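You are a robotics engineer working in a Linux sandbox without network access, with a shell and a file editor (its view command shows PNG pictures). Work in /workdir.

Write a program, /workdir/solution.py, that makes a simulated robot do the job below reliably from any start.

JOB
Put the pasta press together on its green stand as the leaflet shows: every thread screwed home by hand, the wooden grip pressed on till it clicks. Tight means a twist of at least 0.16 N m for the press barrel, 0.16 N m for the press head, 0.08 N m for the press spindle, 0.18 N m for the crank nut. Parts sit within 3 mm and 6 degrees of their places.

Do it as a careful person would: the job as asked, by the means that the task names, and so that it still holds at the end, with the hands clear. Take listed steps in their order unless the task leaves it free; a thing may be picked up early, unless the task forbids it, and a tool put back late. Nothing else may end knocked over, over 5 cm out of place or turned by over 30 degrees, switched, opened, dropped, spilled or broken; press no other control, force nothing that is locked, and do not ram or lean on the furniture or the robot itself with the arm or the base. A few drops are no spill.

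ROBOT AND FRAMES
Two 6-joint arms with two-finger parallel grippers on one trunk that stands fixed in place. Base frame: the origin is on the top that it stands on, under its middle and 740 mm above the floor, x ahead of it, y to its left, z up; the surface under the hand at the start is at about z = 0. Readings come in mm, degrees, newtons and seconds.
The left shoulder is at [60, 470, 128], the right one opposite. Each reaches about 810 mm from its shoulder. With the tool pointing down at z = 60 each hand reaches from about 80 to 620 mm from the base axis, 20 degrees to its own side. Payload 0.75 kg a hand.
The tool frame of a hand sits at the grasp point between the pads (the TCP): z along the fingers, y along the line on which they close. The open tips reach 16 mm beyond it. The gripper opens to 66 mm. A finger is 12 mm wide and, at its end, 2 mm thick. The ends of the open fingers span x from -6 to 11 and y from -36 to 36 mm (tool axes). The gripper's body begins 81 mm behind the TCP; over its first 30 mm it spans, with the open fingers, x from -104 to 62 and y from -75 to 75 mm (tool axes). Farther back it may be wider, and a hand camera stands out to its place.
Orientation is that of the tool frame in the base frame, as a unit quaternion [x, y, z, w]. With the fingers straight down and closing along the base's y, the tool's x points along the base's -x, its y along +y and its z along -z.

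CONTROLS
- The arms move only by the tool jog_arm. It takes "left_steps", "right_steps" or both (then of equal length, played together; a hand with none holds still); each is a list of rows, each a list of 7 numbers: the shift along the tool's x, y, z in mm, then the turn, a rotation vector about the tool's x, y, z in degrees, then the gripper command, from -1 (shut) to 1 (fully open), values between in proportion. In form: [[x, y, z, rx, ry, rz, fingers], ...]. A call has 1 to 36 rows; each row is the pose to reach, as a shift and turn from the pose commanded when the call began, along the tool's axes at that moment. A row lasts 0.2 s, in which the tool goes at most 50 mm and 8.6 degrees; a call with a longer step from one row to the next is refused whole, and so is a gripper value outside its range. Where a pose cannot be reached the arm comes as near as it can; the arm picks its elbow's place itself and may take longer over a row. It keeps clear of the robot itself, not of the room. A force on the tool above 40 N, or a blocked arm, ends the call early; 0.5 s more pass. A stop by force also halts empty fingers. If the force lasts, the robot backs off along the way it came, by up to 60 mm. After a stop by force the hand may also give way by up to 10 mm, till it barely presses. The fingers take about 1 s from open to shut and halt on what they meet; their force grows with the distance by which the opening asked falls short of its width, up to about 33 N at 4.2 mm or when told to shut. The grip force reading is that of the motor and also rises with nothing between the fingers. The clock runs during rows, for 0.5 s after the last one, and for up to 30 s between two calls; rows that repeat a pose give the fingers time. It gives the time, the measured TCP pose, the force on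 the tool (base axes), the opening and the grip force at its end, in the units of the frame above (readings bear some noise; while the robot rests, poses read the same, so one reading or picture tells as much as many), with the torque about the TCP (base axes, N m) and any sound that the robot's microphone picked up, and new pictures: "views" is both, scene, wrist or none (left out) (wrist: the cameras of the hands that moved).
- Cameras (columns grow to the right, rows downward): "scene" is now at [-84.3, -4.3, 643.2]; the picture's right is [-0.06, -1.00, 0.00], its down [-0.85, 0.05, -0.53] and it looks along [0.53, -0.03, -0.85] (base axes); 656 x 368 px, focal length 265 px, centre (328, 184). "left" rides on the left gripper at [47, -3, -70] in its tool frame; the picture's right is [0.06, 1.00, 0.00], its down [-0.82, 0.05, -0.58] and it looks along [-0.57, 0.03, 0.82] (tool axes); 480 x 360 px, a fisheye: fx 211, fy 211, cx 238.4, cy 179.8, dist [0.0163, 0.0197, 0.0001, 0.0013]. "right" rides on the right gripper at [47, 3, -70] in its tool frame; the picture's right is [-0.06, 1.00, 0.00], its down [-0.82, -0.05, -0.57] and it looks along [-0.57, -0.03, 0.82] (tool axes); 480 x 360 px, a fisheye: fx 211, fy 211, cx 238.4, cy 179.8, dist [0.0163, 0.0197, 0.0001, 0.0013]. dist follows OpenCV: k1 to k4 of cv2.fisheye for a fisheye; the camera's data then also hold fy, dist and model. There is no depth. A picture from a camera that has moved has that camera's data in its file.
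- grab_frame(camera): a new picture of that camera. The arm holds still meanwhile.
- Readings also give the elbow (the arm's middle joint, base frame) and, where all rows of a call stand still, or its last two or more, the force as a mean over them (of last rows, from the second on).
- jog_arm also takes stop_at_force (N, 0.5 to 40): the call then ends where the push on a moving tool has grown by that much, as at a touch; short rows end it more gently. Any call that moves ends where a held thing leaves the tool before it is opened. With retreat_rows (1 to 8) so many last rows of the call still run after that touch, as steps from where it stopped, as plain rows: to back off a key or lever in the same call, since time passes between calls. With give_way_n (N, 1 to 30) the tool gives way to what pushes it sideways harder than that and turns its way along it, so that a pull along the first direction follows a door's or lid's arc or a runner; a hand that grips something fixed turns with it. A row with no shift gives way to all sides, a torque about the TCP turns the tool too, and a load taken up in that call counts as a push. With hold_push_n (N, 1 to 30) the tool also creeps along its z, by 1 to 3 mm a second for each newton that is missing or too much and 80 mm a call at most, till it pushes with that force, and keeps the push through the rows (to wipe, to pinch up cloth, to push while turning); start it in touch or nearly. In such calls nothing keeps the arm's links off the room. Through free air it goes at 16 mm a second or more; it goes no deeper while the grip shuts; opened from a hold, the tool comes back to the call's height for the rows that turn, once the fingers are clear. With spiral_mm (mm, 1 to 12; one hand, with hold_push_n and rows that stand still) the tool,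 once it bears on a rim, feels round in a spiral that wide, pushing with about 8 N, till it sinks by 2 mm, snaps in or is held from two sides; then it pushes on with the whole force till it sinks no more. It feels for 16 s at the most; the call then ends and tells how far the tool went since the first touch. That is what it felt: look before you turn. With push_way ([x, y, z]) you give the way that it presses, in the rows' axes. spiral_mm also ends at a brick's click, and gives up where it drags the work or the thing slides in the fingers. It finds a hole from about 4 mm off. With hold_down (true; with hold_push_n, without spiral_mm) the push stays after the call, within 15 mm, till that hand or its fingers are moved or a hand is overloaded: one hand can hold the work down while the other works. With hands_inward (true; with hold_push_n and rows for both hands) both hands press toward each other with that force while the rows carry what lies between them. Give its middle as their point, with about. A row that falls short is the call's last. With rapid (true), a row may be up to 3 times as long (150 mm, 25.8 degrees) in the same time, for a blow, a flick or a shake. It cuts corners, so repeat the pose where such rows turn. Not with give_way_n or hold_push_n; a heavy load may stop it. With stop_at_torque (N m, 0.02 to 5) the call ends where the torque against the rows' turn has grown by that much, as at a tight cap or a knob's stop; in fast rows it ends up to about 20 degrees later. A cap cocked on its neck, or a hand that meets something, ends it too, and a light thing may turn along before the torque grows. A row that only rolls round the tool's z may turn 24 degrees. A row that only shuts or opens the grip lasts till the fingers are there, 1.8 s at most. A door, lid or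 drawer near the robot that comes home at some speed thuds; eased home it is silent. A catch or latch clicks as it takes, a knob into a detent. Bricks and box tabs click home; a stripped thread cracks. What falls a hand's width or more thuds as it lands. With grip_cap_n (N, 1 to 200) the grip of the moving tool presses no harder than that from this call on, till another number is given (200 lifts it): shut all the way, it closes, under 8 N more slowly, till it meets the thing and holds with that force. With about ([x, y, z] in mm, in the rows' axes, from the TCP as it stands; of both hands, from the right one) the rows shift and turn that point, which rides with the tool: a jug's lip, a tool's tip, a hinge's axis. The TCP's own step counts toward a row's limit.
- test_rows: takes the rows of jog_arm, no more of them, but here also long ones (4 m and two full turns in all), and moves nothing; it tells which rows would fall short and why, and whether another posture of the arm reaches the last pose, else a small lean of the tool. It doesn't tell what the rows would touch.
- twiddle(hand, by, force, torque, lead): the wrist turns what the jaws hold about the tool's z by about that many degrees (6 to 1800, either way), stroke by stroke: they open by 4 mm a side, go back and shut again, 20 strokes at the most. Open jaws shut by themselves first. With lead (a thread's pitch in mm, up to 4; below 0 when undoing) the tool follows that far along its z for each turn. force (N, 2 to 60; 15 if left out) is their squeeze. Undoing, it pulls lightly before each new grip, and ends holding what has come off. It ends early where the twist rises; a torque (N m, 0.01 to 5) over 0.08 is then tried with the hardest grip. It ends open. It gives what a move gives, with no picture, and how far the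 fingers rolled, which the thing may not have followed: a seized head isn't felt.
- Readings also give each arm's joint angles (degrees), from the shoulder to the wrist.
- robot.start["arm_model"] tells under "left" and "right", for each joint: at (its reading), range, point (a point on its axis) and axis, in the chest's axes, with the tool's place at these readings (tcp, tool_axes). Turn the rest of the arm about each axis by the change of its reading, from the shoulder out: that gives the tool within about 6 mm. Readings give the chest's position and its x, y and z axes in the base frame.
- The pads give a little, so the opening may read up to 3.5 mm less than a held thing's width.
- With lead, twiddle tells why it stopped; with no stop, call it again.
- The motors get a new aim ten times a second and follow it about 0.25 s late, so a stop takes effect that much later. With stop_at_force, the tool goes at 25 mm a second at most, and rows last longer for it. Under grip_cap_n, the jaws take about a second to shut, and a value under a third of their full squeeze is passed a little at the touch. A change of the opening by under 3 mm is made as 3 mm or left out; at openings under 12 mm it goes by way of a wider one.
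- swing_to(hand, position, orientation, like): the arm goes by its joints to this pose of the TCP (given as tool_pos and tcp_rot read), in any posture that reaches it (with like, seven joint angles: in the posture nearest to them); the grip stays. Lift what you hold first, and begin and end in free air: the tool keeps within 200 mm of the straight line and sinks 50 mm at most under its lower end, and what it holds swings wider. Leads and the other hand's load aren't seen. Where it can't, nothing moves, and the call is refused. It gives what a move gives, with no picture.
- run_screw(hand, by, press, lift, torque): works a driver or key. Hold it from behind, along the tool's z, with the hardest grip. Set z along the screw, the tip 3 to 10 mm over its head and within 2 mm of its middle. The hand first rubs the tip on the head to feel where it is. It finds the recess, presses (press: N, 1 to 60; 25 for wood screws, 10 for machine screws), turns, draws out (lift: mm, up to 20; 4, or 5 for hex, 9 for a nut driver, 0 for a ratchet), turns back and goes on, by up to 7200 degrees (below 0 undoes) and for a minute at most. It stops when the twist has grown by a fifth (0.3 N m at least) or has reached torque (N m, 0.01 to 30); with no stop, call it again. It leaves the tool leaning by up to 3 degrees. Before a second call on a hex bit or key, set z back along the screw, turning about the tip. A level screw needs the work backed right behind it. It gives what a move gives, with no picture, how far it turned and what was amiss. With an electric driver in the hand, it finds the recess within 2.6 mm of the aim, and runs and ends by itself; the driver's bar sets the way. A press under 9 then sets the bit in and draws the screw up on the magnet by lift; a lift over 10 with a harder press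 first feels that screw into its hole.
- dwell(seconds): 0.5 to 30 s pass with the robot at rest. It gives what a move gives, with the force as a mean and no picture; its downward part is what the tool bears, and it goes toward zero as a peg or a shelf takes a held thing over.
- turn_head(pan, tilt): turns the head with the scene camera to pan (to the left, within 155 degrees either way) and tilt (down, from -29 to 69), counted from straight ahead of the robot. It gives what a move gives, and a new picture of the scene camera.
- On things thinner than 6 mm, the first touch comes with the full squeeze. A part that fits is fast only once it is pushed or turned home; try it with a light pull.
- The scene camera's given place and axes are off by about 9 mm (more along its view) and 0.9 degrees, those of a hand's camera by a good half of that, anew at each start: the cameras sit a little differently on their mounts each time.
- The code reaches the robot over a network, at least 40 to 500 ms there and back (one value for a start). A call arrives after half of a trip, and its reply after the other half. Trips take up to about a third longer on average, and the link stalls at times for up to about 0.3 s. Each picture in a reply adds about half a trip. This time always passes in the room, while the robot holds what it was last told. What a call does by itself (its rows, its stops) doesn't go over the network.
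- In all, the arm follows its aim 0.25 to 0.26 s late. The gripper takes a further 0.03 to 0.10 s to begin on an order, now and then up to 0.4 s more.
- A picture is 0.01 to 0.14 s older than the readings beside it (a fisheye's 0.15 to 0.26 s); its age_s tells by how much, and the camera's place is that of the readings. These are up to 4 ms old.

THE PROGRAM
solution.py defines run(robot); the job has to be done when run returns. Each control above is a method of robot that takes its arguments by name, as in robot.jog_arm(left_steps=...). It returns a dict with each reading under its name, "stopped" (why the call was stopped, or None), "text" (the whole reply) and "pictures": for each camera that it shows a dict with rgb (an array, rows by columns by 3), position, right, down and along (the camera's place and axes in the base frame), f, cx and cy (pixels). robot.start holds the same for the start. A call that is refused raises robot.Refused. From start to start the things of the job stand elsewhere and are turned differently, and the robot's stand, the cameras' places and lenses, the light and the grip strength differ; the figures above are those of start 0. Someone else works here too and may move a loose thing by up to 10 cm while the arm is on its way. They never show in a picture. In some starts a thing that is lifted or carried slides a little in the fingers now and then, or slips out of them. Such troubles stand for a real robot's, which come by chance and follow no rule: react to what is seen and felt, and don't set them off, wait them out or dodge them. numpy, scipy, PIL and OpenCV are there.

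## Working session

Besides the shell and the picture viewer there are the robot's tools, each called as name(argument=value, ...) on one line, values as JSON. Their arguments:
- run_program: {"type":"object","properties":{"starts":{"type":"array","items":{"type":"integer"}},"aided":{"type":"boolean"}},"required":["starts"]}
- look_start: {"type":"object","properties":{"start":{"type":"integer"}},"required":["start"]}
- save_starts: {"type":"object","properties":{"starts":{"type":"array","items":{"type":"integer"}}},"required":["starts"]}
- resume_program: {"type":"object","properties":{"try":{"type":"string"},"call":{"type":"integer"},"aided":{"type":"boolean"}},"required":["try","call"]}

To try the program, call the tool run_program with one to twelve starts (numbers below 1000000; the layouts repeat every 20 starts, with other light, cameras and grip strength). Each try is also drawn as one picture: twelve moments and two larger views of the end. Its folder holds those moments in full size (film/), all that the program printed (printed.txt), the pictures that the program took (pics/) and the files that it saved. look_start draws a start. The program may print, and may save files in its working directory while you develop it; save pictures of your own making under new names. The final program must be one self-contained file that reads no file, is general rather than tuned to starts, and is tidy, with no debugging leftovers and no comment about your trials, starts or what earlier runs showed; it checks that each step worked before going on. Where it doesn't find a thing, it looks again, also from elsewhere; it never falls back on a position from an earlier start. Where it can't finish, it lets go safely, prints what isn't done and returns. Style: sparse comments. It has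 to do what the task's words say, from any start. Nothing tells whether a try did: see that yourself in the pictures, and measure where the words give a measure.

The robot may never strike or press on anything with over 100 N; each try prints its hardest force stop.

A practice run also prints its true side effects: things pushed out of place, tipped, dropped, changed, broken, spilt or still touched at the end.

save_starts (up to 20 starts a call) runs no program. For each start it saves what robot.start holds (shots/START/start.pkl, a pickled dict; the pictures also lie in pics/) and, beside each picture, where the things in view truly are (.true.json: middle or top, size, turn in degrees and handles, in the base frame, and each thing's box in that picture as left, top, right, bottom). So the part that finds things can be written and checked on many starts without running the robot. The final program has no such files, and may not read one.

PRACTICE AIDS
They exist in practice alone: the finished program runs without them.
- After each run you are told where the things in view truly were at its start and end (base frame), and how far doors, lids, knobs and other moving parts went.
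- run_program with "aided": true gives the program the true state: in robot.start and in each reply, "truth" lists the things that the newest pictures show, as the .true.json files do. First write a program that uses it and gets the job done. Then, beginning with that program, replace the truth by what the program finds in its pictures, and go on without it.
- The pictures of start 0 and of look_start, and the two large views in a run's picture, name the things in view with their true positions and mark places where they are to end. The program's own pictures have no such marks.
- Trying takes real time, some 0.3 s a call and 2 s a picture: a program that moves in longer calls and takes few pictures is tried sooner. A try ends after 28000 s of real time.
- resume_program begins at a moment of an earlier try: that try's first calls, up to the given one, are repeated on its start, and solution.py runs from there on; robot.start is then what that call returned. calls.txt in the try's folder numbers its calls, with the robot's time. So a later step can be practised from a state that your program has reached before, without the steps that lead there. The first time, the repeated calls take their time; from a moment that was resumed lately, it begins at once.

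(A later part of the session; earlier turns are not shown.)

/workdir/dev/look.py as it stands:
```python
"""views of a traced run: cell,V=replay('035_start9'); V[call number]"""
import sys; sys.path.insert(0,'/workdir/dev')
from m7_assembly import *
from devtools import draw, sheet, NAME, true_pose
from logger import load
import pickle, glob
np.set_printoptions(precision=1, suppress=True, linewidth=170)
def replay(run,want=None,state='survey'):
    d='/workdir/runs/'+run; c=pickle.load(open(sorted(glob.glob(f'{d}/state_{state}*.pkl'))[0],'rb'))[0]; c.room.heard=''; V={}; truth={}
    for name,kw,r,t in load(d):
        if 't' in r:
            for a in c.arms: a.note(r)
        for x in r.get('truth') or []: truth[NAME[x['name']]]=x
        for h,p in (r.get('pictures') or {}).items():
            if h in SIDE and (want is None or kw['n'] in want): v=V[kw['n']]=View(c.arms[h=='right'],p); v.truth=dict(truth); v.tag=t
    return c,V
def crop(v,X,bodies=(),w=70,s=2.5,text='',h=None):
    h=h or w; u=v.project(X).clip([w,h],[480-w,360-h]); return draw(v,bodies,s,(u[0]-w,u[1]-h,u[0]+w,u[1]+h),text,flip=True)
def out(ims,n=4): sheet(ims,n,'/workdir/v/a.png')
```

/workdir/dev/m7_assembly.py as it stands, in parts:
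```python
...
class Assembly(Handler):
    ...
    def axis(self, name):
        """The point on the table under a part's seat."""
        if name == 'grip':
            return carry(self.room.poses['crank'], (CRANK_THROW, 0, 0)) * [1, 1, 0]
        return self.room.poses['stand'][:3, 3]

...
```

run_program(starts=[164,165,166,167,168], aided=true)

```text
start 164: the program ran to its end; ended at 1182 s after 465 calls; force stops 0; side effects: none; picture: runs/056_start164/film.png
truly, at the start (base frame, mm): spaghetti die middle [281.0, -65.0, 8.0], turned 70.0 degrees; blue piston middle [148.0, 136.0, 31.0], turned -120.0 degrees; press crank middle [346.0, -197.0, 17.0], turned -12.0 degrees; press barrel middle [315.0, 345.0, 27.0], turned 86.0 degrees; press head middle [117.0, 55.0, 17.0], turned 171.0 degrees; press spindle middle [196.0, 215.0, 13.0], turned -17.0 degrees; crank nut middle [418.0, 196.0, 7.0], turned 63.0 degrees; wooden crank grip middle [376.0, -99.0, 12.0], turned 51.0 degrees; spindle holder middle [370.0, -20.0, 16.0], turned -90.0 degrees; pasta press leaflet middle [578.0, 143.0, 133.0], turned -89.0 degrees
truly, at the end (base frame, mm): press crank middle [451.0, 75.0, 8.0], turned 117.0 degrees; press barrel middle [300.0, 130.0, 136.0], turned -60.0 degrees; press head middle [300.0, 130.0, 194.0], turned -159.0 degrees; press spindle middle [300.0, 130.0, 213.0], turned -40.0 degrees; crank nut middle [418.0, 196.0, 7.0], turned 63.0 degrees; wooden crank grip middle [376.0, -99.0, 12.0], turned 51.0 degrees
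<die 2> [43 play: the die slipped out of the fingers] <barrel 3> [66 play: the barrel slipped out of the fingers] [155 play: the head slipped out of the fingers] [162 found head t1] <crank 3> [382 play: the crank slipped out of the fingers] [391 inspect: the crank is not on the press] [403 found crank t90] [408 nudged crank] [413 found crank t89] [425 nudged crank] [431 found crank t90] [443 nudged crank] [449 found crank t166] [457 free_place: there is no free place for the crank] [458 free_place: there is no free place for the crank] [459 free_place: there is no free place for the crank] [460 free_place: there is no free place for the crank] Stopped: the crank cannot be put down. Not done: crank, nut, grip.

start 165: the program ran to its end; ended at 1008 s after 248 calls; force stops 0; side effects: none; picture: runs/056_start165/film.png
truly, at the start (base frame, mm): spaghetti die middle [191.0, 168.0, 8.0], turned 167.0 degrees; blue piston middle [294.0, 189.0, 31.0], turned -146.0 degrees; press crank middle [151.0, -24.0, 17.0], turned -37.0 degrees; press barrel middle [436.0, 55.0, 27.0], turned -145.0 degrees; press head middle [273.0, 284.0, 17.0], turned 4.0 degrees; press spindle middle [16.0, -137.0, 13.0], turned 64.0 degrees; crank nut middle [302.0, -161.0, 7.0], turned 149.0 degrees; wooden crank grip middle [349.0, -255.0, 12.0], turned -164.0 degrees; spindle holder middle [370.0, -170.0, 16.0], turned -90.0 degrees; pasta press leaflet middle [614.0, -3.0, 133.0], turned -90.0 degrees
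truly, at the end (base frame, mm): spaghetti die middle [300.0, -19.0, 103.0], turned 168.0 degrees; blue piston middle [294.0, 189.0, 31.0], turned -146.0 degrees; press crank middle [151.0, -24.0, 17.0], turned -37.0 degrees; press barrel middle [436.0, 55.0, 27.0], turned -145.0 degrees; press head middle [273.0, 284.0, 17.0], turned 4.0 degrees; press spindle middle [16.0, -137.0, 13.0], turned 64.0 degrees; crank nut middle [302.0, -161.0, 7.0], turned 149.0 degrees; wooden crank grip middle [349.0, -255.0, 12.0], turned -164.0 degrees; spindle holder middle [370.0, -170.0, 16.0], turned -90.0 degrees
<die 7> [40 play: the die slipped out of the fingers] [48 inspect: the die is not on the press] Stopped: the die is nowhere to be seen. Not done: die, barrel, piston, head, spindle, crank, nut, grip.

start 166: the program ran to its end; ended at 2415 s after 826 calls; force stops 0; side effects: none; picture: runs/056_start166/film.png
truly, at the start (base frame, mm): spaghetti die middle [424.0, 350.0, 8.0], turned -139.0 degrees; blue piston middle [120.0, 139.0, 31.0], turned -180.0 degrees; press crank middle [196.0, 36.0, 17.0], turned 108.0 degrees; press barrel middle [492.0, 89.0, 27.0], turned -7.0 degrees; press head middle [402.0, 254.0, 17.0], turned -120.0 degrees; press spindle middle [294.0, -187.0, 13.0], turned -151.0 degrees; crank nut middle [409.0, -195.0, 7.0], turned 39.0 degrees; wooden crank grip middle [518.0, -302.0, 12.0], turned -32.0 degrees; spindle holder middle [420.0, -120.0, 16.0], turned -90.0 degrees; pasta press leaflet middle [659.0, 30.0, 133.0], turned -90.0 degrees
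truly, at the end (base frame, mm): press crank middle [367.0, 62.0, 246.0], turned 62.0 degrees; press barrel middle [350.0, 30.0, 136.0], turned -31.0 degrees; press head middle [350.0, 30.0, 194.0], turned -145.0 degrees; press spindle middle [350.0, 30.0, 212.0], turned 63.0 degrees; crank nut middle [350.0, 30.0, 248.0], turned -66.0 degrees; wooden crank grip middle [386.0, 97.0, 267.0], turned -127.0 degrees; spindle holder middle [420.0, -120.0, 16.0], turned -90.0 degrees
<die 1> [40 play: the die slipped out of the fingers] <barrel 1> [79 play: the barrel slipped out of the fingers] [120 found barrel t94] <piston 4> [229 play: the piston slipped out of the fingers] [237 inspect_piston: the piston is not down in the barrel] [324 found piston t91] <spindle 4> [469 play: the spindle slipped out of the fingers] [477 inspect: the spindle is not on the press] [486 found spindle t90] [spindle hung] <crank 1> [637 play: the crank slipped out of the fingers] <nut 1> [675 play: the nut slipped out of the fingers] [grip hung] The pasta press is put together.

start 167: the program ran to its end; ended at 1398 s after 579 calls; force stops 0; side effects: press spindle was dropped, not set down; press crank was dropped, not set down; picture: runs/056_start167/film.png
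truly, at the start (base frame, mm): spaghetti die middle [93.0, 8.0, 8.0], turned 107.0 degrees; blue piston middle [245.0, -40.0, 31.0], turned -175.0 degrees; press crank middle [480.0, -325.0, 17.0], turned -164.0 degrees; press barrel middle [477.0, 68.0, 27.0], turned -79.0 degrees; press head middle [283.0, 317.0, 17.0], turned -108.0 degrees; press spindle middle [450.0, -38.0, 13.0], turned -149.0 degrees; crank nut middle [256.0, -117.0, 7.0], turned -113.0 degrees; wooden crank grip middle [264.0, -191.0, 12.0], turned -135.0 degrees; spindle holder middle [420.0, -170.0, 16.0], turned -90.0 degrees; pasta press leaflet middle [650.0, 47.0, 133.0], turned -91.0 degrees
truly, at the end (base frame, mm): press crank middle [465.0, 227.0, 8.0], turned -4.0 degrees; press barrel middle [350.0, -20.0, 136.0], turned -119.0 degrees; press head middle [350.0, -20.0, 194.0], turned 120.0 degrees; press spindle middle [350.0, -20.0, 212.0], turned -87.0 degrees; crank nut middle [256.0, -117.0, 7.0], turned -113.0 degrees; wooden crank grip middle [264.0, -191.0, 12.0], turned -135.0 degrees; spindle holder middle [420.0, -170.0, 16.0], turned -90.0 degrees
<die 1> [43 play: the die slipped out of the fingers] <barrel 4> [81 play: the barrel slipped out of the fingers] [89 inspect: the barrel is not on the press] [100 found barrel t94] [barrel hung] <spindle 14> [354 play: the spindle slipped out of the fingers] [362 inspect: the spindle is not on the press] [388 found spindle t90] <crank 7> [532 play: the crank slipped out of the fingers] [540 inspect: the crank is not on the press] [561 found crank t167] [571 free_place: there is no free place for the crank] [572 free_place: there is no free place for the crank] [573 free_place: there is no free place for the crank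] [574 free_place: there is no free place for the crank] Stopped: the crank cannot be put down. Not done: crank, nut, grip.

start 168: the program ran to its end; ended at 1159 s after 413 calls; force stops 0; side effects: none; picture: runs/056_start168/film.png
truly, at the start (base frame, mm): spaghetti die middle [351.0, 193.0, 8.0], turned 178.0 degrees; blue piston middle [193.0, 78.0, 31.0], turned 158.0 degrees; press crank middle [218.0, -142.0, 17.0], turned -39.0 degrees; press barrel middle [412.0, 309.0, 27.0], turned 179.0 degrees; press head middle [122.0, -60.0, 17.0], turned -4.0 degrees; press spindle middle [140.0, -248.0, 13.0], turned 133.0 degrees; crank nut middle [263.0, -252.0, 7.0], turned -75.0 degrees; wooden crank grip middle [436.0, -107.0, 12.0], turned 168.0 degrees; spindle holder middle [370.0, -170.0, 16.0], turned -90.0 degrees; pasta press leaflet middle [603.0, -41.0, 133.0], turned -93.0 degrees
truly, at the end (base frame, mm): blue piston middle [300.0, -20.0, 136.0], turned 124.0 degrees; press crank middle [218.0, -142.0, 17.0], turned -39.0 degrees; press barrel middle [300.0, -20.0, 136.0], turned 57.0 degrees; press head middle [133.0, 35.0, 21.0], turned -100.0 degrees; press spindle middle [140.0, -248.0, 13.0], turned 133.0 degrees; crank nut middle [263.0, -252.0, 7.0], turned -75.0 degrees; wooden crank grip middle [436.0, -107.0, 12.0], turned 168.0 degrees; spindle holder middle [370.0, -170.0, 16.0], turned -90.0 degrees
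<die 1> [39 play: the die slipped out of the fingers] <barrel 0> [79 in_hand: the barrel cannot be made out in the fingers] [84 play: the barrel slipped out of the fingers] [101 found barrel t94] [barrel hung] [186 refit: the piston is not where it was] [194 found piston t0] [piston hung] <head 3> [255 play: the head slipped out of the fingers] [263 inspect: the head is not on the press] [277 found head t132] [295 refit: the head is not where it was] [303 found head t133] [317 refit: the head is not where it was] [325 found head t132] [340 refit: the head is not where it was] [347 found head t135] [359 refit: the head is not where it was] [366 found head t134] [385 refit: the head is not where it was] [392 found head t135] [408 refit: the head is not where it was] Stopped: the head is not where it was. Not done: head, spindle, crank, nut, grip.
```

```bash
cd /workdir
awk '$1>=403' runs/056_start164/trace.txt | grep -v "  seat\|settle" | cut -c1-175 | head -24; awk '$1>=561' runs/056_start167/trace.txt | grep "pick\|in hand" | cut -c1-175 | head -4; awk '$1>=38 && $1<=56' runs/056_start165/trace.txt | grep -v "  seat\|settle" | cut -c1-150; cd dev; cat > t41.py <<'EOF'
from look import *
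c,V=replay('056_start165',range(44,52),'die_4')
ims=[crop(v,c.axis('die')+98*UP,[],60,2.9,str(n)) for n,v in V.items()]
out(ims[-4:],4)
EOF
python3 t41.py
```

```text
403 1014s   examine crank [474.7  99.    0. ] (array([472.3, 107.9,  10.9]), np.float64(89.8)) true [462.0, 107.0, 13.0] y102 t90
403 1014s found crank [485.6  76.1  13. ] true [462.0, 107.0, 13.0] y102 t90
408 1031s nudged crank [481.3  56.7  10.9]
413 1043s   examine crank [476.6  67.7   0. ] (array([478.3,  59.8,   9.9]), np.float64(88.7)) true [468.0, 60.0, 13.0] y96 t90
413 1043s found crank [488.3  26.8  12.3] true [468.0, 60.0, 13.0] y96 t90
425 1071s nudged crank [469.2 111.    9.9]
431 1089s   examine crank [471.   86.5   0. ] (array([471. ,  83. ,   9.9]), np.float64(90.2)) true [460.0, 84.0, 13.0] y92 t90
431 1089s found crank [478.6  49.3  12.1] true [460.0, 84.0, 13.0] y92 t90
443 1118s nudged crank [461.9  31.7   9.9]
449 1143s   examine crank [468.4  56.7   0. ] (array([471.4,  49.9,  15.6]), np.float64(166.4)) true [470.0, 53.0, 8.0] y117 t166
449 1143s found crank [486.9  19.1  13.6] true [470.0, 53.0, 8.0] y117 t166
449 1143s pick crank left [486.9  19.1  13.6] tilt 166.4 q [ 42.6  34.8  82.3  11.6  37.7 -29.1]
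450 1154s   confirm crank 0.92 [ 0.4 -1.1 -0.4]
451 1156s   confirm crank 0.9 [ 0.3 -0.1 -0.1]
457 1165s   in hand crank 0.88 n147 s1.4 pad [47.1 -0.1 10.5] lean 138 foot [173.5 -93.6  57.6] tilt 164.4 F [ 4.8 -4.7 -3.4] true [456.0, 72.0, 53.0] y117 t163
457 1165s picked crank left lean 140 steep 27 open 35.5 gap 17.3 force 30.7 pad [47.1 -0.1 10.5] lean now 138
457 1165s TROUBLE in free_place : there is no free place for the crank
458 1167s TROUBLE in free_place : there is no free place for the crank
459 1168s TROUBLE in free_place : there is no free place for the crank
460 1170s TROUBLE in free_place : there is no free place for the crank
561 1360s pick crank left [417.5 227.8  14.8] tilt 167.3 q [  29.7   38.2   74.4    6.6   83.6 -155.1]
571 1380s   in hand crank 0.84 n155 s1.5 pad [22.2 -0.1 10.6] lean 150 foot [ 77.  249.1  66.4] tilt 167.5 F [-2.5  1.2 -3.2] true [466.0, 226.0, 60.0] y-3 t166
571 1380s picked crank left lean 150 steep 17 open 35.5 gap 17.3 force 33.2 pad [22.2 -0.1 10.6] lean now 150
38 130s DROP die [ 2.4  7.  -0. ]
40 133s TROUBLE in play : the die slipped out of the fingers
45 142s MOUNT die
47 152s   sight die 0.81 n71 [-0.2 -0.1 92.1] tilt 0.2 true [300.0, -19.0, 103.0] y168 t80
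48 155s   sight die 0.45 n92 [ 0.  -0.8 95.2] tilt 0.2 true [300.0, -19.0, 103.0] y168 t80
48 155s TROUBLE in inspect : the die is not on the press
51 169s   examine die [304.  -25.1  92. ] False true [300.0, -19.0, 103.0] y168 t80
```

View /workdir/v/a.png

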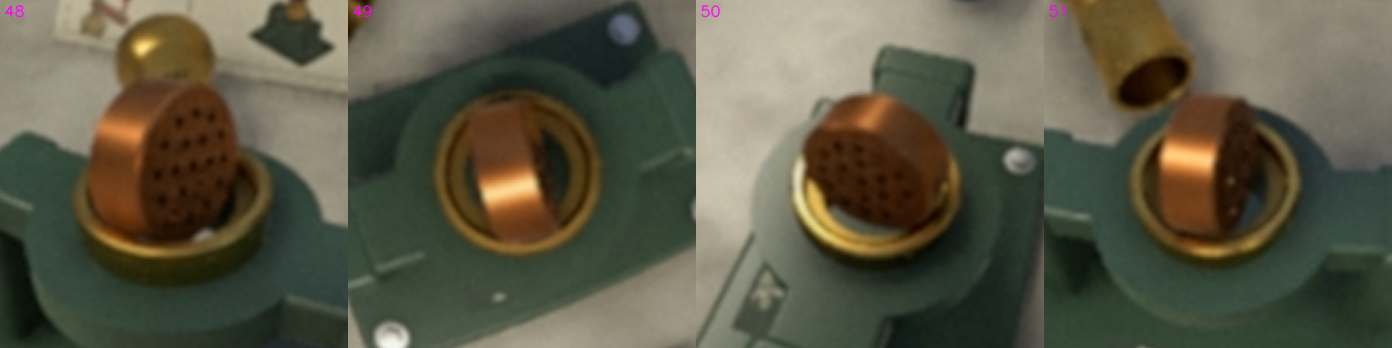

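```bash
cd /workdir; ls; ls dev | head -100; wc -l dev/m*.py
```

```text
dev
pics
runs
shots
solution.py
start0
v
__pycache__
arm0.py
ba.py
bad.pkl
boot.py
build.py
chaos.py
chaos2.py
data3.pkl
det.pkl
devtools.py
drop.py
dry.py
ed.py
exp.py
full.py
k42.pkl
kin.py
logger.py
look.py
m1_geometry.py
m2_shapes.py
m3_vision.py
m4_motion.py
m5_survey.py
m6_handling.py
m7_assembly.py
models0.py
nut.py
old
peck.py
res.py
sheet.py
slides.py
sp.pkl
t1.py
t10.py
t11.py
t12.py
t13.py
t14.py
t15.py
t16.py
t17.py
t18.py
t19.py
t2.py
t20.py
t21.py
t22.py
t23.py
t24.py
t25.py
t26.py
t27.py
t28.py
t29.py
t3.py
t30.py
t31.py
t32.py
t33.py
t34.py
t35.py
t36.py
t37.py
t38.py
t39.py
t4.py
t40.py
t41.py
t42.py
t43.py
t5.py
t6.py
t7.py
t8.py
t9.py
tracer.py
turns.py
vis0.py
   141 dev/m1_geometry.py
   200 dev/m2_shapes.py
   397 dev/m3_vision.py
   329 dev/m4_motion.py
   214 dev/m5_survey.py
   325 dev/m6_handling.py
   441 dev/m7_assembly.py
    31 dev/models0.py
  2078 total
```

```bash
cd /workdir/dev; cat m6*.py
```

```text
from m5_survey import *


# ---------------------------------------------------------------- picking up and putting down

PAD = np.array([2.0, 0.0, 10.0])
STEEPEST = 52

# Where the pads take a part, as (width, height up its axis): when it stands, when it lies, and if need be.
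HOLDS = {
    'die': [(40.6, 14), (40.6, 13), (40.6, 8)],
    'barrel': [(44, 78), (44, 50), (45, 94), (58, 6)],
    'piston': [(36.8, 45), (36.8, 42), (36.8, 15)],
    'head': [(56.5, 11), (56.5, 11)],
    'spindle': [(24.2, 50), (24.2, 50), (12.5, 25), (10.5, 67)],
    'nut': [(24, 10.5), (24, 10), (24, 6)],
    'grip': [(23.2, 38), (23.2, 38), (18, 9)],
}
CRANK_HOLDS = [(17.5, frame((25, 0, 9.5))), (17.5, frame((48, 0, 9.5))), (9, frame((42, 0, 4.5), rx(90 * DEG)))]
CRANK_SETTINGS = [(0,), (-62,), (0, 50), (0, -50)]

# The tool's pose in the part's frame, the width held, the fingers' lean from the part's axis, their opening before.
Grasp = namedtuple('Grasp', 'pose width lean opening')


def hand_at(point, azimuth, lean, roll=0.0):
    """The tool's pose with the pads at a point."""
    R = pointing(azimuth, lean) @ rz(roll)
    return frame(point - R @ PAD, R)


def heading(T):
    """The azimuth that a tool's fingers lean toward."""
    return np.arctan2(-T[0, 1], T[1, 1])


def steepness(T):
    """Degrees by which a tool's fingers are off straight down."""
    return 180 - tilt_of(T) / DEG


def tidy(name, T):
    """A resting part's pose with its free turn fixed: x along the base's if it stands, else downward."""
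    tilt = tilt_of(T) / DEG
    if name == 'crank':
        return frame(T[:3, 3], rz(yaw_of(T))) if tilt < 8 else T
    if not 8 < tilt < 172:
        return frame(T[:3, 3], ry(np.pi * (tilt > 90)))
    return frame(T[:3, 3], rz(np.arctan2(T[1, 2], T[0, 2])) @ ry(tilt * DEG))


@lru_cache(None)
def family(name, lying, shifting):
    """All grasps that may seat a part, or that may at least shift it."""
    if name == 'crank':
        holds, azimuths = (CRANK_HOLDS, (0, 180)) if shifting else (CRANK_HOLDS[:1], (0,))
    else:
        holds = [(width, frame(z * UP)) for width, z in (HOLDS[name] if shifting else [HOLDS[name][lying]])]
        azimuths = range(0, 360, 15)
    leans = range(0, 181, 10) if shifting else range(0, 36, 5) if name == 'crank' else range(15, 76, 5)
    found = []
    for (width, at), lean, roll in product(holds, leans, (0, 180) if shifting else (0,)):
        poses = [at @ hand_at(0, azimuth * DEG, lean * DEG, roll * DEG) for azimuth in azimuths]
        if SHAPES[name].distance(carry(poses[0], fingers(round(width + 5)).cloud)).min() > 0:
            found += [Grasp(T, width, lean, min(OPEN, width + 18)) for T in poses]
    return found


def setting(name, grasp):
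    """The best way to set a part down in a grasp, as (cost, its pose). From the odd ones the crank tips over flat."""
    options = []
    for rank, way in enumerate(CRANK_SETTINGS if name == 'crank' else LOOSE[name][1][:2]):
        for spin in (0,) if name == 'crank' else np.array([0, np.pi]) - heading(grasp):
            rest = at_rest(name, *way) @ frame(R=rz(spin))
            steep = steepness(rest @ grasp)
            if steep < 100:
                rest[2, 3] += max(0, 1 - carry(rest @ grasp, fingers(30).cloud)[:, 2].min())
                low = carry(rest @ grasp, GRIPPER.cloud)[:, 2].min() < 9 or steep > STEEPEST + 3
                options.append((3 * min(rank, 1) + rank + (steep / 60) ** 2 + 20 * low, rest))
    return min(options, key=lambda option: option[0], default=(np.inf, None))


def grasps(name, pose, floor, shifting):
    """(cost, grasp) for those grasps of a resting part that come from above and stay off the floor."""
    tilt, down, found = tilt_of(pose) / DEG, -pose[2, :3], []
    for grasp in family(name, int(tilt > 45), shifting):
        steep, across = steepness(pose @ grasp.pose), grasp.pose[:3, 1]
        skew = abs(np.arcsin(down @ across)) / DEG
        if steep > STEEPEST or skew > 46:
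            continue
        for cost, opening in ((0, grasp.opening), (0.7, min(OPEN, grasp.width + 8))):
            room = carry(pose @ grasp.pose, fingers(round(opening)).cloud)[:, 2].min() - floor
            sink = min(room - 0.3, grasp.width / 7 * np.sin(tilt * DEG))
            if sink < -2:
                continue
            T = shifted(grasp.pose, sink * (down - across * (down @ across)))
            if shifting:
                cost += (steep / 45) ** 2 + ((carry(T, PAD) - SHAPES[name].middle) ** 2).sum() / 40 ** 2 + setting(name, T)[0]
            else:
                cost += ((grasp.lean - 20 - 0.39 * tilt) / 25) ** 2
            found.append((cost + (skew / 18) ** 2, grasp._replace(pose=T, opening=opening)))
    return found


def strain(arm, poses):
    """How near an arm comes to its joints' limits, or to a grasp that has failed; infinite beyond the limits."""
    path = np.array([arm.links.inverse(T) for T in poses])
    slack = np.minimum(path - JOINT_LOW, JOINT_HIGH - path).min(0)
    if slack.min() < 0:
        return np.inf
    return ((np.clip(1 - slack / (20 * DEG), 0, 1) ** 2).sum() + (path ** 2).max(0) @ [0, 0, 0, 0.3, 0, 0.03]
            + sum(np.abs(path[0] - q).max() < 8 * DEG for q in arm.failed))


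def approach(T):
    return [backed(T, by) for by in (0, 25, 60)]


class Handler(Cell):
    def __init__(self, robot):
        super().__init__(robot)
        self.built = []

    def crowding(self, arm, poses, opening, skip):
        """How near a hand comes to other things in these poses; infinite if too near."""
        body = arm.clearance([arm.links.inverse(T) for T in poses], GRIPPER.cloud)
        if body < 7:
            return np.inf
        cloud = np.vstack([carry(T, fingers(round(opening)).cloud) for T in poses])
        tips = self.room.clearance(cloud, skip, table=False, margins=False)
        return np.inf if tips < -1 else max(0, 1 - body / 30) + max(0, 1 - tips / 12) + max(0, 3 - tips)

    def cheapest(self, options, skip=()):
        """The best of (cost, arm, the hand's poses, its opening, result), as (cost, arm, result), or None."""
        options = [(cost + strain(arm, poses), arm, poses, *rest) for cost, arm, poses, *rest in options if cost < np.inf]
        best = None
        for cost, arm, poses, opening, result in sorted(options, key=lambda option: option[0]):
            if cost >= (best[0] if best else np.inf):
                break
            cost += self.crowding(arm, poses, opening, skip)
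            if cost < (best[0] if best else np.inf):
                best = (cost, arm, result)
        return best

    def best_grasp(self, name, pose, onward=None):
        """The best hand and grasp for a part; onward(arm, grasp) is the cost of what follows."""
        floor = self.room.floor(carry(pose, SHAPES[name].middle))
        options = [(cost + (onward(arm, grasp) if onward else 0), arm, approach(pose @ grasp.pose), grasp.opening, grasp)
                   for cost, grasp in grasps(name, pose, floor, onward is None) for arm in self.arms]
        return self.cheapest(options, [name])

    def refit(self, arm, name, slack):
        """Checks a part's place in the arm's last view, and looks for it there if it has gone."""
        poses = self.room.poses
        like, pose = self.confirm(name, poses[name], [arm.view], slack)
        if like is not None and like > 0.55:
            poses[name] = tidy(name, pose)
            return
        self.room.forget(name)
        self.misled.append(self.room.last_seen[name] * [1, 1, 0])
        self.locate([name], [arm.view], 0.82)
        raise Trouble(f'the {name} is not where it was')

    def glance(self, arm, name):
        """Notes other things that have turned up in the arm's last view."""
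        self.locate([other for other in LOOSE if other not in (name, 'spindle', *self.built)], [arm.view], 0.72)

    def in_hand(self, arm):
        """Measures how the held part sits in the fingers, in the arm's last view."""
        name, tool = arm.held, arm.view.tool
        pad, axes, others, fits = carry(tool, PAD), tool[:3, :3], self.room.bodies([name]), []
        for pivot, slip in [(0, 0)] + [(p, s) for s in (0, 6, -6) for p in (10, -10, 22, -22, 0, 36, -36)]:
            guess = tool @ frame(PAD, ry(pivot * DEG)) @ frame(-PAD) @ inv(arm.grasp)
            guess = shifted(guess, -slip * guess[:3, 2])
            basis = spread(np.array([1.5, 0.5, 1.5]), np.array([0.7, 3.0, 0.7]), axes, about=pad - guess[:3, 3])
            fits.append(Fit(arm.view, SHAPES[name], guess, basis, others, reach=12))
            if fits[0].score > 0.75 and fits[0].surprise < 3:
                break
        fit = max(fits, key=lambda fit: fit.score)
        if fit.score < 0.6:
            raise Trouble(f'the {name} cannot be made out in the fingers')
        arm.grasp = inv(fit.pose) @ tool
        return fit

    def pick(self, arm, name, grasp):
        poses = self.room.poses
        self.use(arm)
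        arm.failed.append(arm.links.inverse(poses[name] @ grasp.pose))
        arm.travel(backed(poses[name] @ grasp.pose, 60), opening=grasp.opening, look=True)
        self.refit(arm, name, 2)
        self.glance(arm, name)
        if self.crowding(arm, approach(poses[name] @ grasp.pose)[:2], arm.opening, [name]) == np.inf:
            raise Trouble(f'something is in the way of the {name}')
        arm.line(backed(poses[name] @ grasp.pose, 22), 9, look=True)
        self.refit(arm, name, 1)
        T = poses[name] @ grasp.pose
        arm.settle(backed(T, 20), PAD, 1.5, 4)
        arm.line(shifted(T, UP), 4)
        arm.settle(T, PAD, 1.0, 1.5)
        arm.grip(0)
        part = poses[name]
        self.room.forget(name)
        if abs(arm.gap - grasp.width) > 3.5:
            raise Trouble(f'the fingers missed the {name}')
        held = inv(arm.tool) @ part
        held[1, 3] -= carry(held, carry(grasp.pose, PAD))[1]
        arm.held, arm.grasp, arm.width = name, inv(held), arm.gap
        off = shifted(T, (12 if part[2, 3] < 80 else 28) * UP)
        arm.follow(slide(T, off, 4) + slide(off, backed(off, 45), 9), look=True)
        self.in_hand(arm)
        arm.failed.pop()

    def free_place(self, arm, name, onward):
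        """A clear place on the table for the held part, from which its next grasp is a good one."""
        here, rest, best, tried = arm.load[:2, 3], setting(name, arm.grasp)[1], (np.inf, None), 0
        spots = sorted(((x, y) for x in range(130, 451, 40) for y in range(-280, 361, 40)),
                       key=lambda spot: np.linalg.norm(spot - here) + 2 * np.hypot(spot[0] - 230, spot[1]))
        for spot in spots if rest is not None else ():
            if (np.linalg.norm(spot - self.room.poses['stand'][:2, 3]) < 135
                    or self.room.clearance(np.array([[*spot, 10.0]]), table=False) < 35):
                continue
            for yaw in np.arange(0, 360, 30) * DEG:
                pose = frame((*spot, 0), rz(yaw)) @ rest
                cost = strain(arm, approach(pose @ arm.grasp))
                if cost > min(best[0], 2) or self.room.clearance(carry(pose, SHAPES[name].cloud), table=False) < 22:
                    continue
                cost += self.crowding(arm, approach(pose @ arm.grasp), min(OPEN, arm.width + 14), [name])
                if cost < best[0]:
                    then = self.best_grasp(name, tidy(name, pose), onward)
                    best = min(best, (cost + (then[0] if then else 6), pose), key=lambda option: option[0])
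            tried += best[1] is not None
            if best[0] < 1.2 + 0.3 * tried:
                break
        if best[1] is None:
            raise Trouble(f'there is no free place for the {name}')
        return best[1]

    def put_down(self, arm, onward=None):
        """Sets the held part on the table, if it can in the way it usually rests."""
        name = arm.held
        for _ in range(3):
            pose = self.free_place(arm, name, onward)
            arm.travel(shifted(pose @ arm.grasp, 50 * UP), look=True)
            with suppress(Trouble):
                self.in_hand(arm)
            self.glance(arm, name)
            if self.room.clearance(carry(pose, SHAPES[name].cloud), table=False) > 15:
                break
        T = pose @ arm.grasp
        arm.line(shifted(T, 8 * UP), 8)
        arm.settle(shifted(T, 7 * UP), PAD, 3, 2)
        arm.line(shifted(T, -1.5 * UP), 2.5)
        self.room.poses[name] = tidy(name, frame((*arm.load[:2, 3], pose[2, 3]), pose[:3, :3]))
        self.let_go(arm, backed(T, 55))
        if name == 'crank' and tilt_of(pose) > 8 * DEG:
            self.room.forget(name)

    def let_go(self, arm, away):
        arm.held = None
        arm.grip(min(OPEN, arm.width + 14))
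        arm.line(away, 8, look=True)

    def resting(self, name):
        """A part's pose, after a search if it is not known."""
        poses = self.room.poses
        if name not in poses:
            self.search(name)
        poses[name] = tidy(name, poses[name])
        return poses[name]

    def pushes(self, name):
        """Options for pushing a part 45 mm along the table with the shut fingertips."""
        room, shape, pose = self.room, SHAPES[name], self.room.poses[name]
        cloud, middle = carry(pose, shape.cloud), carry(pose, shape.middle)
        for angle in np.arange(0, 360, 20) * DEG:
            way = rz(angle)[:, 0]
            gaps = [room.clearance(cloud + by * way, [name], table=False) for by in (0, 12, 25, 45)]
            if min(gaps) < min(gaps[0], 0) - 1.5:
                continue
            then = self.best_grasp(name, shifted(pose, 45 * way))
            cost = min(then[0] if then else 12, 12) - gaps[-1] / 10
            for extra, z in ((0, room.floor(middle) + 5.5), (1, cloud[:, 2].max() - 4)):
                X = np.r_[middle[:2], z] - 100 * way
                reach = shape.enter(carry(inv(pose), X), (way @ pose[:3, :3])[None])[0]
                for azimuth, lean in product(range(0, 360, 30), (10, 25, 40)) if reach < np.inf else ():
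                    R = pointing(azimuth * DEG, lean * DEG)
                    T = frame(X + (reach - 9) * way - R @ (3.8, 0, 16), R)
                    if shape.distance(carry(inv(pose) @ T, fingers(0).cloud)).min() > 1:
                        path = [shifted(T, 45 * UP), T, shifted(T, 52 * way)]
                        yield from ((cost + extra + (lean / 50) ** 2, arm, path, 0, path) for arm in self.arms)

    def nudge(self, name):
        plan = self.cheapest(self.pushes(name), [name])
        if plan is None:
            self.room.forget(name)
            raise Trouble(f'no hand can take the {name} where it lies')
        _, arm, (over, behind, end) = plan
        self.use(arm)
        arm.travel(over, opening=0)
        arm.line(shifted(behind, 2 * UP), 5)
        arm.settle(behind, PAD, 2.0, 1.5)
        arm.line(end, 2.5)
        self.room.poses[name][:3, 3] += end[:3, 3] - behind[:3, 3]
        self.room.forget(name)
        arm.line(shifted(end, 45 * UP), 8)

    def shift(self, name, onward=None):
        """Moves a part to a better place on the table."""
        plan = self.best_grasp(name, self.resting(name))
        if plan is None:
            return self.nudge(name)
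        self.pick(plan[1], name, plan[2])
        self.put_down(plan[1], onward)

    def fetch(self, name, onward):
        """Takes a part in a grasp that suits what follows, by way of the table if need be. Returns the arm."""
        for patience in (1.5, 3.0, np.inf, np.inf, np.inf):
            pose = self.resting(name)
            plan = self.best_grasp(name, pose, onward)
            detour = None if plan and plan[0] < patience else self.best_grasp(name, pose)
            if plan and (detour is None or plan[0] < detour[0] + patience - 0.3):
                self.pick(plan[1], name, plan[2])
                return plan[1]
            self.shift(name, onward)
        raise Trouble(f'the {name} cannot be taken the right way')
```

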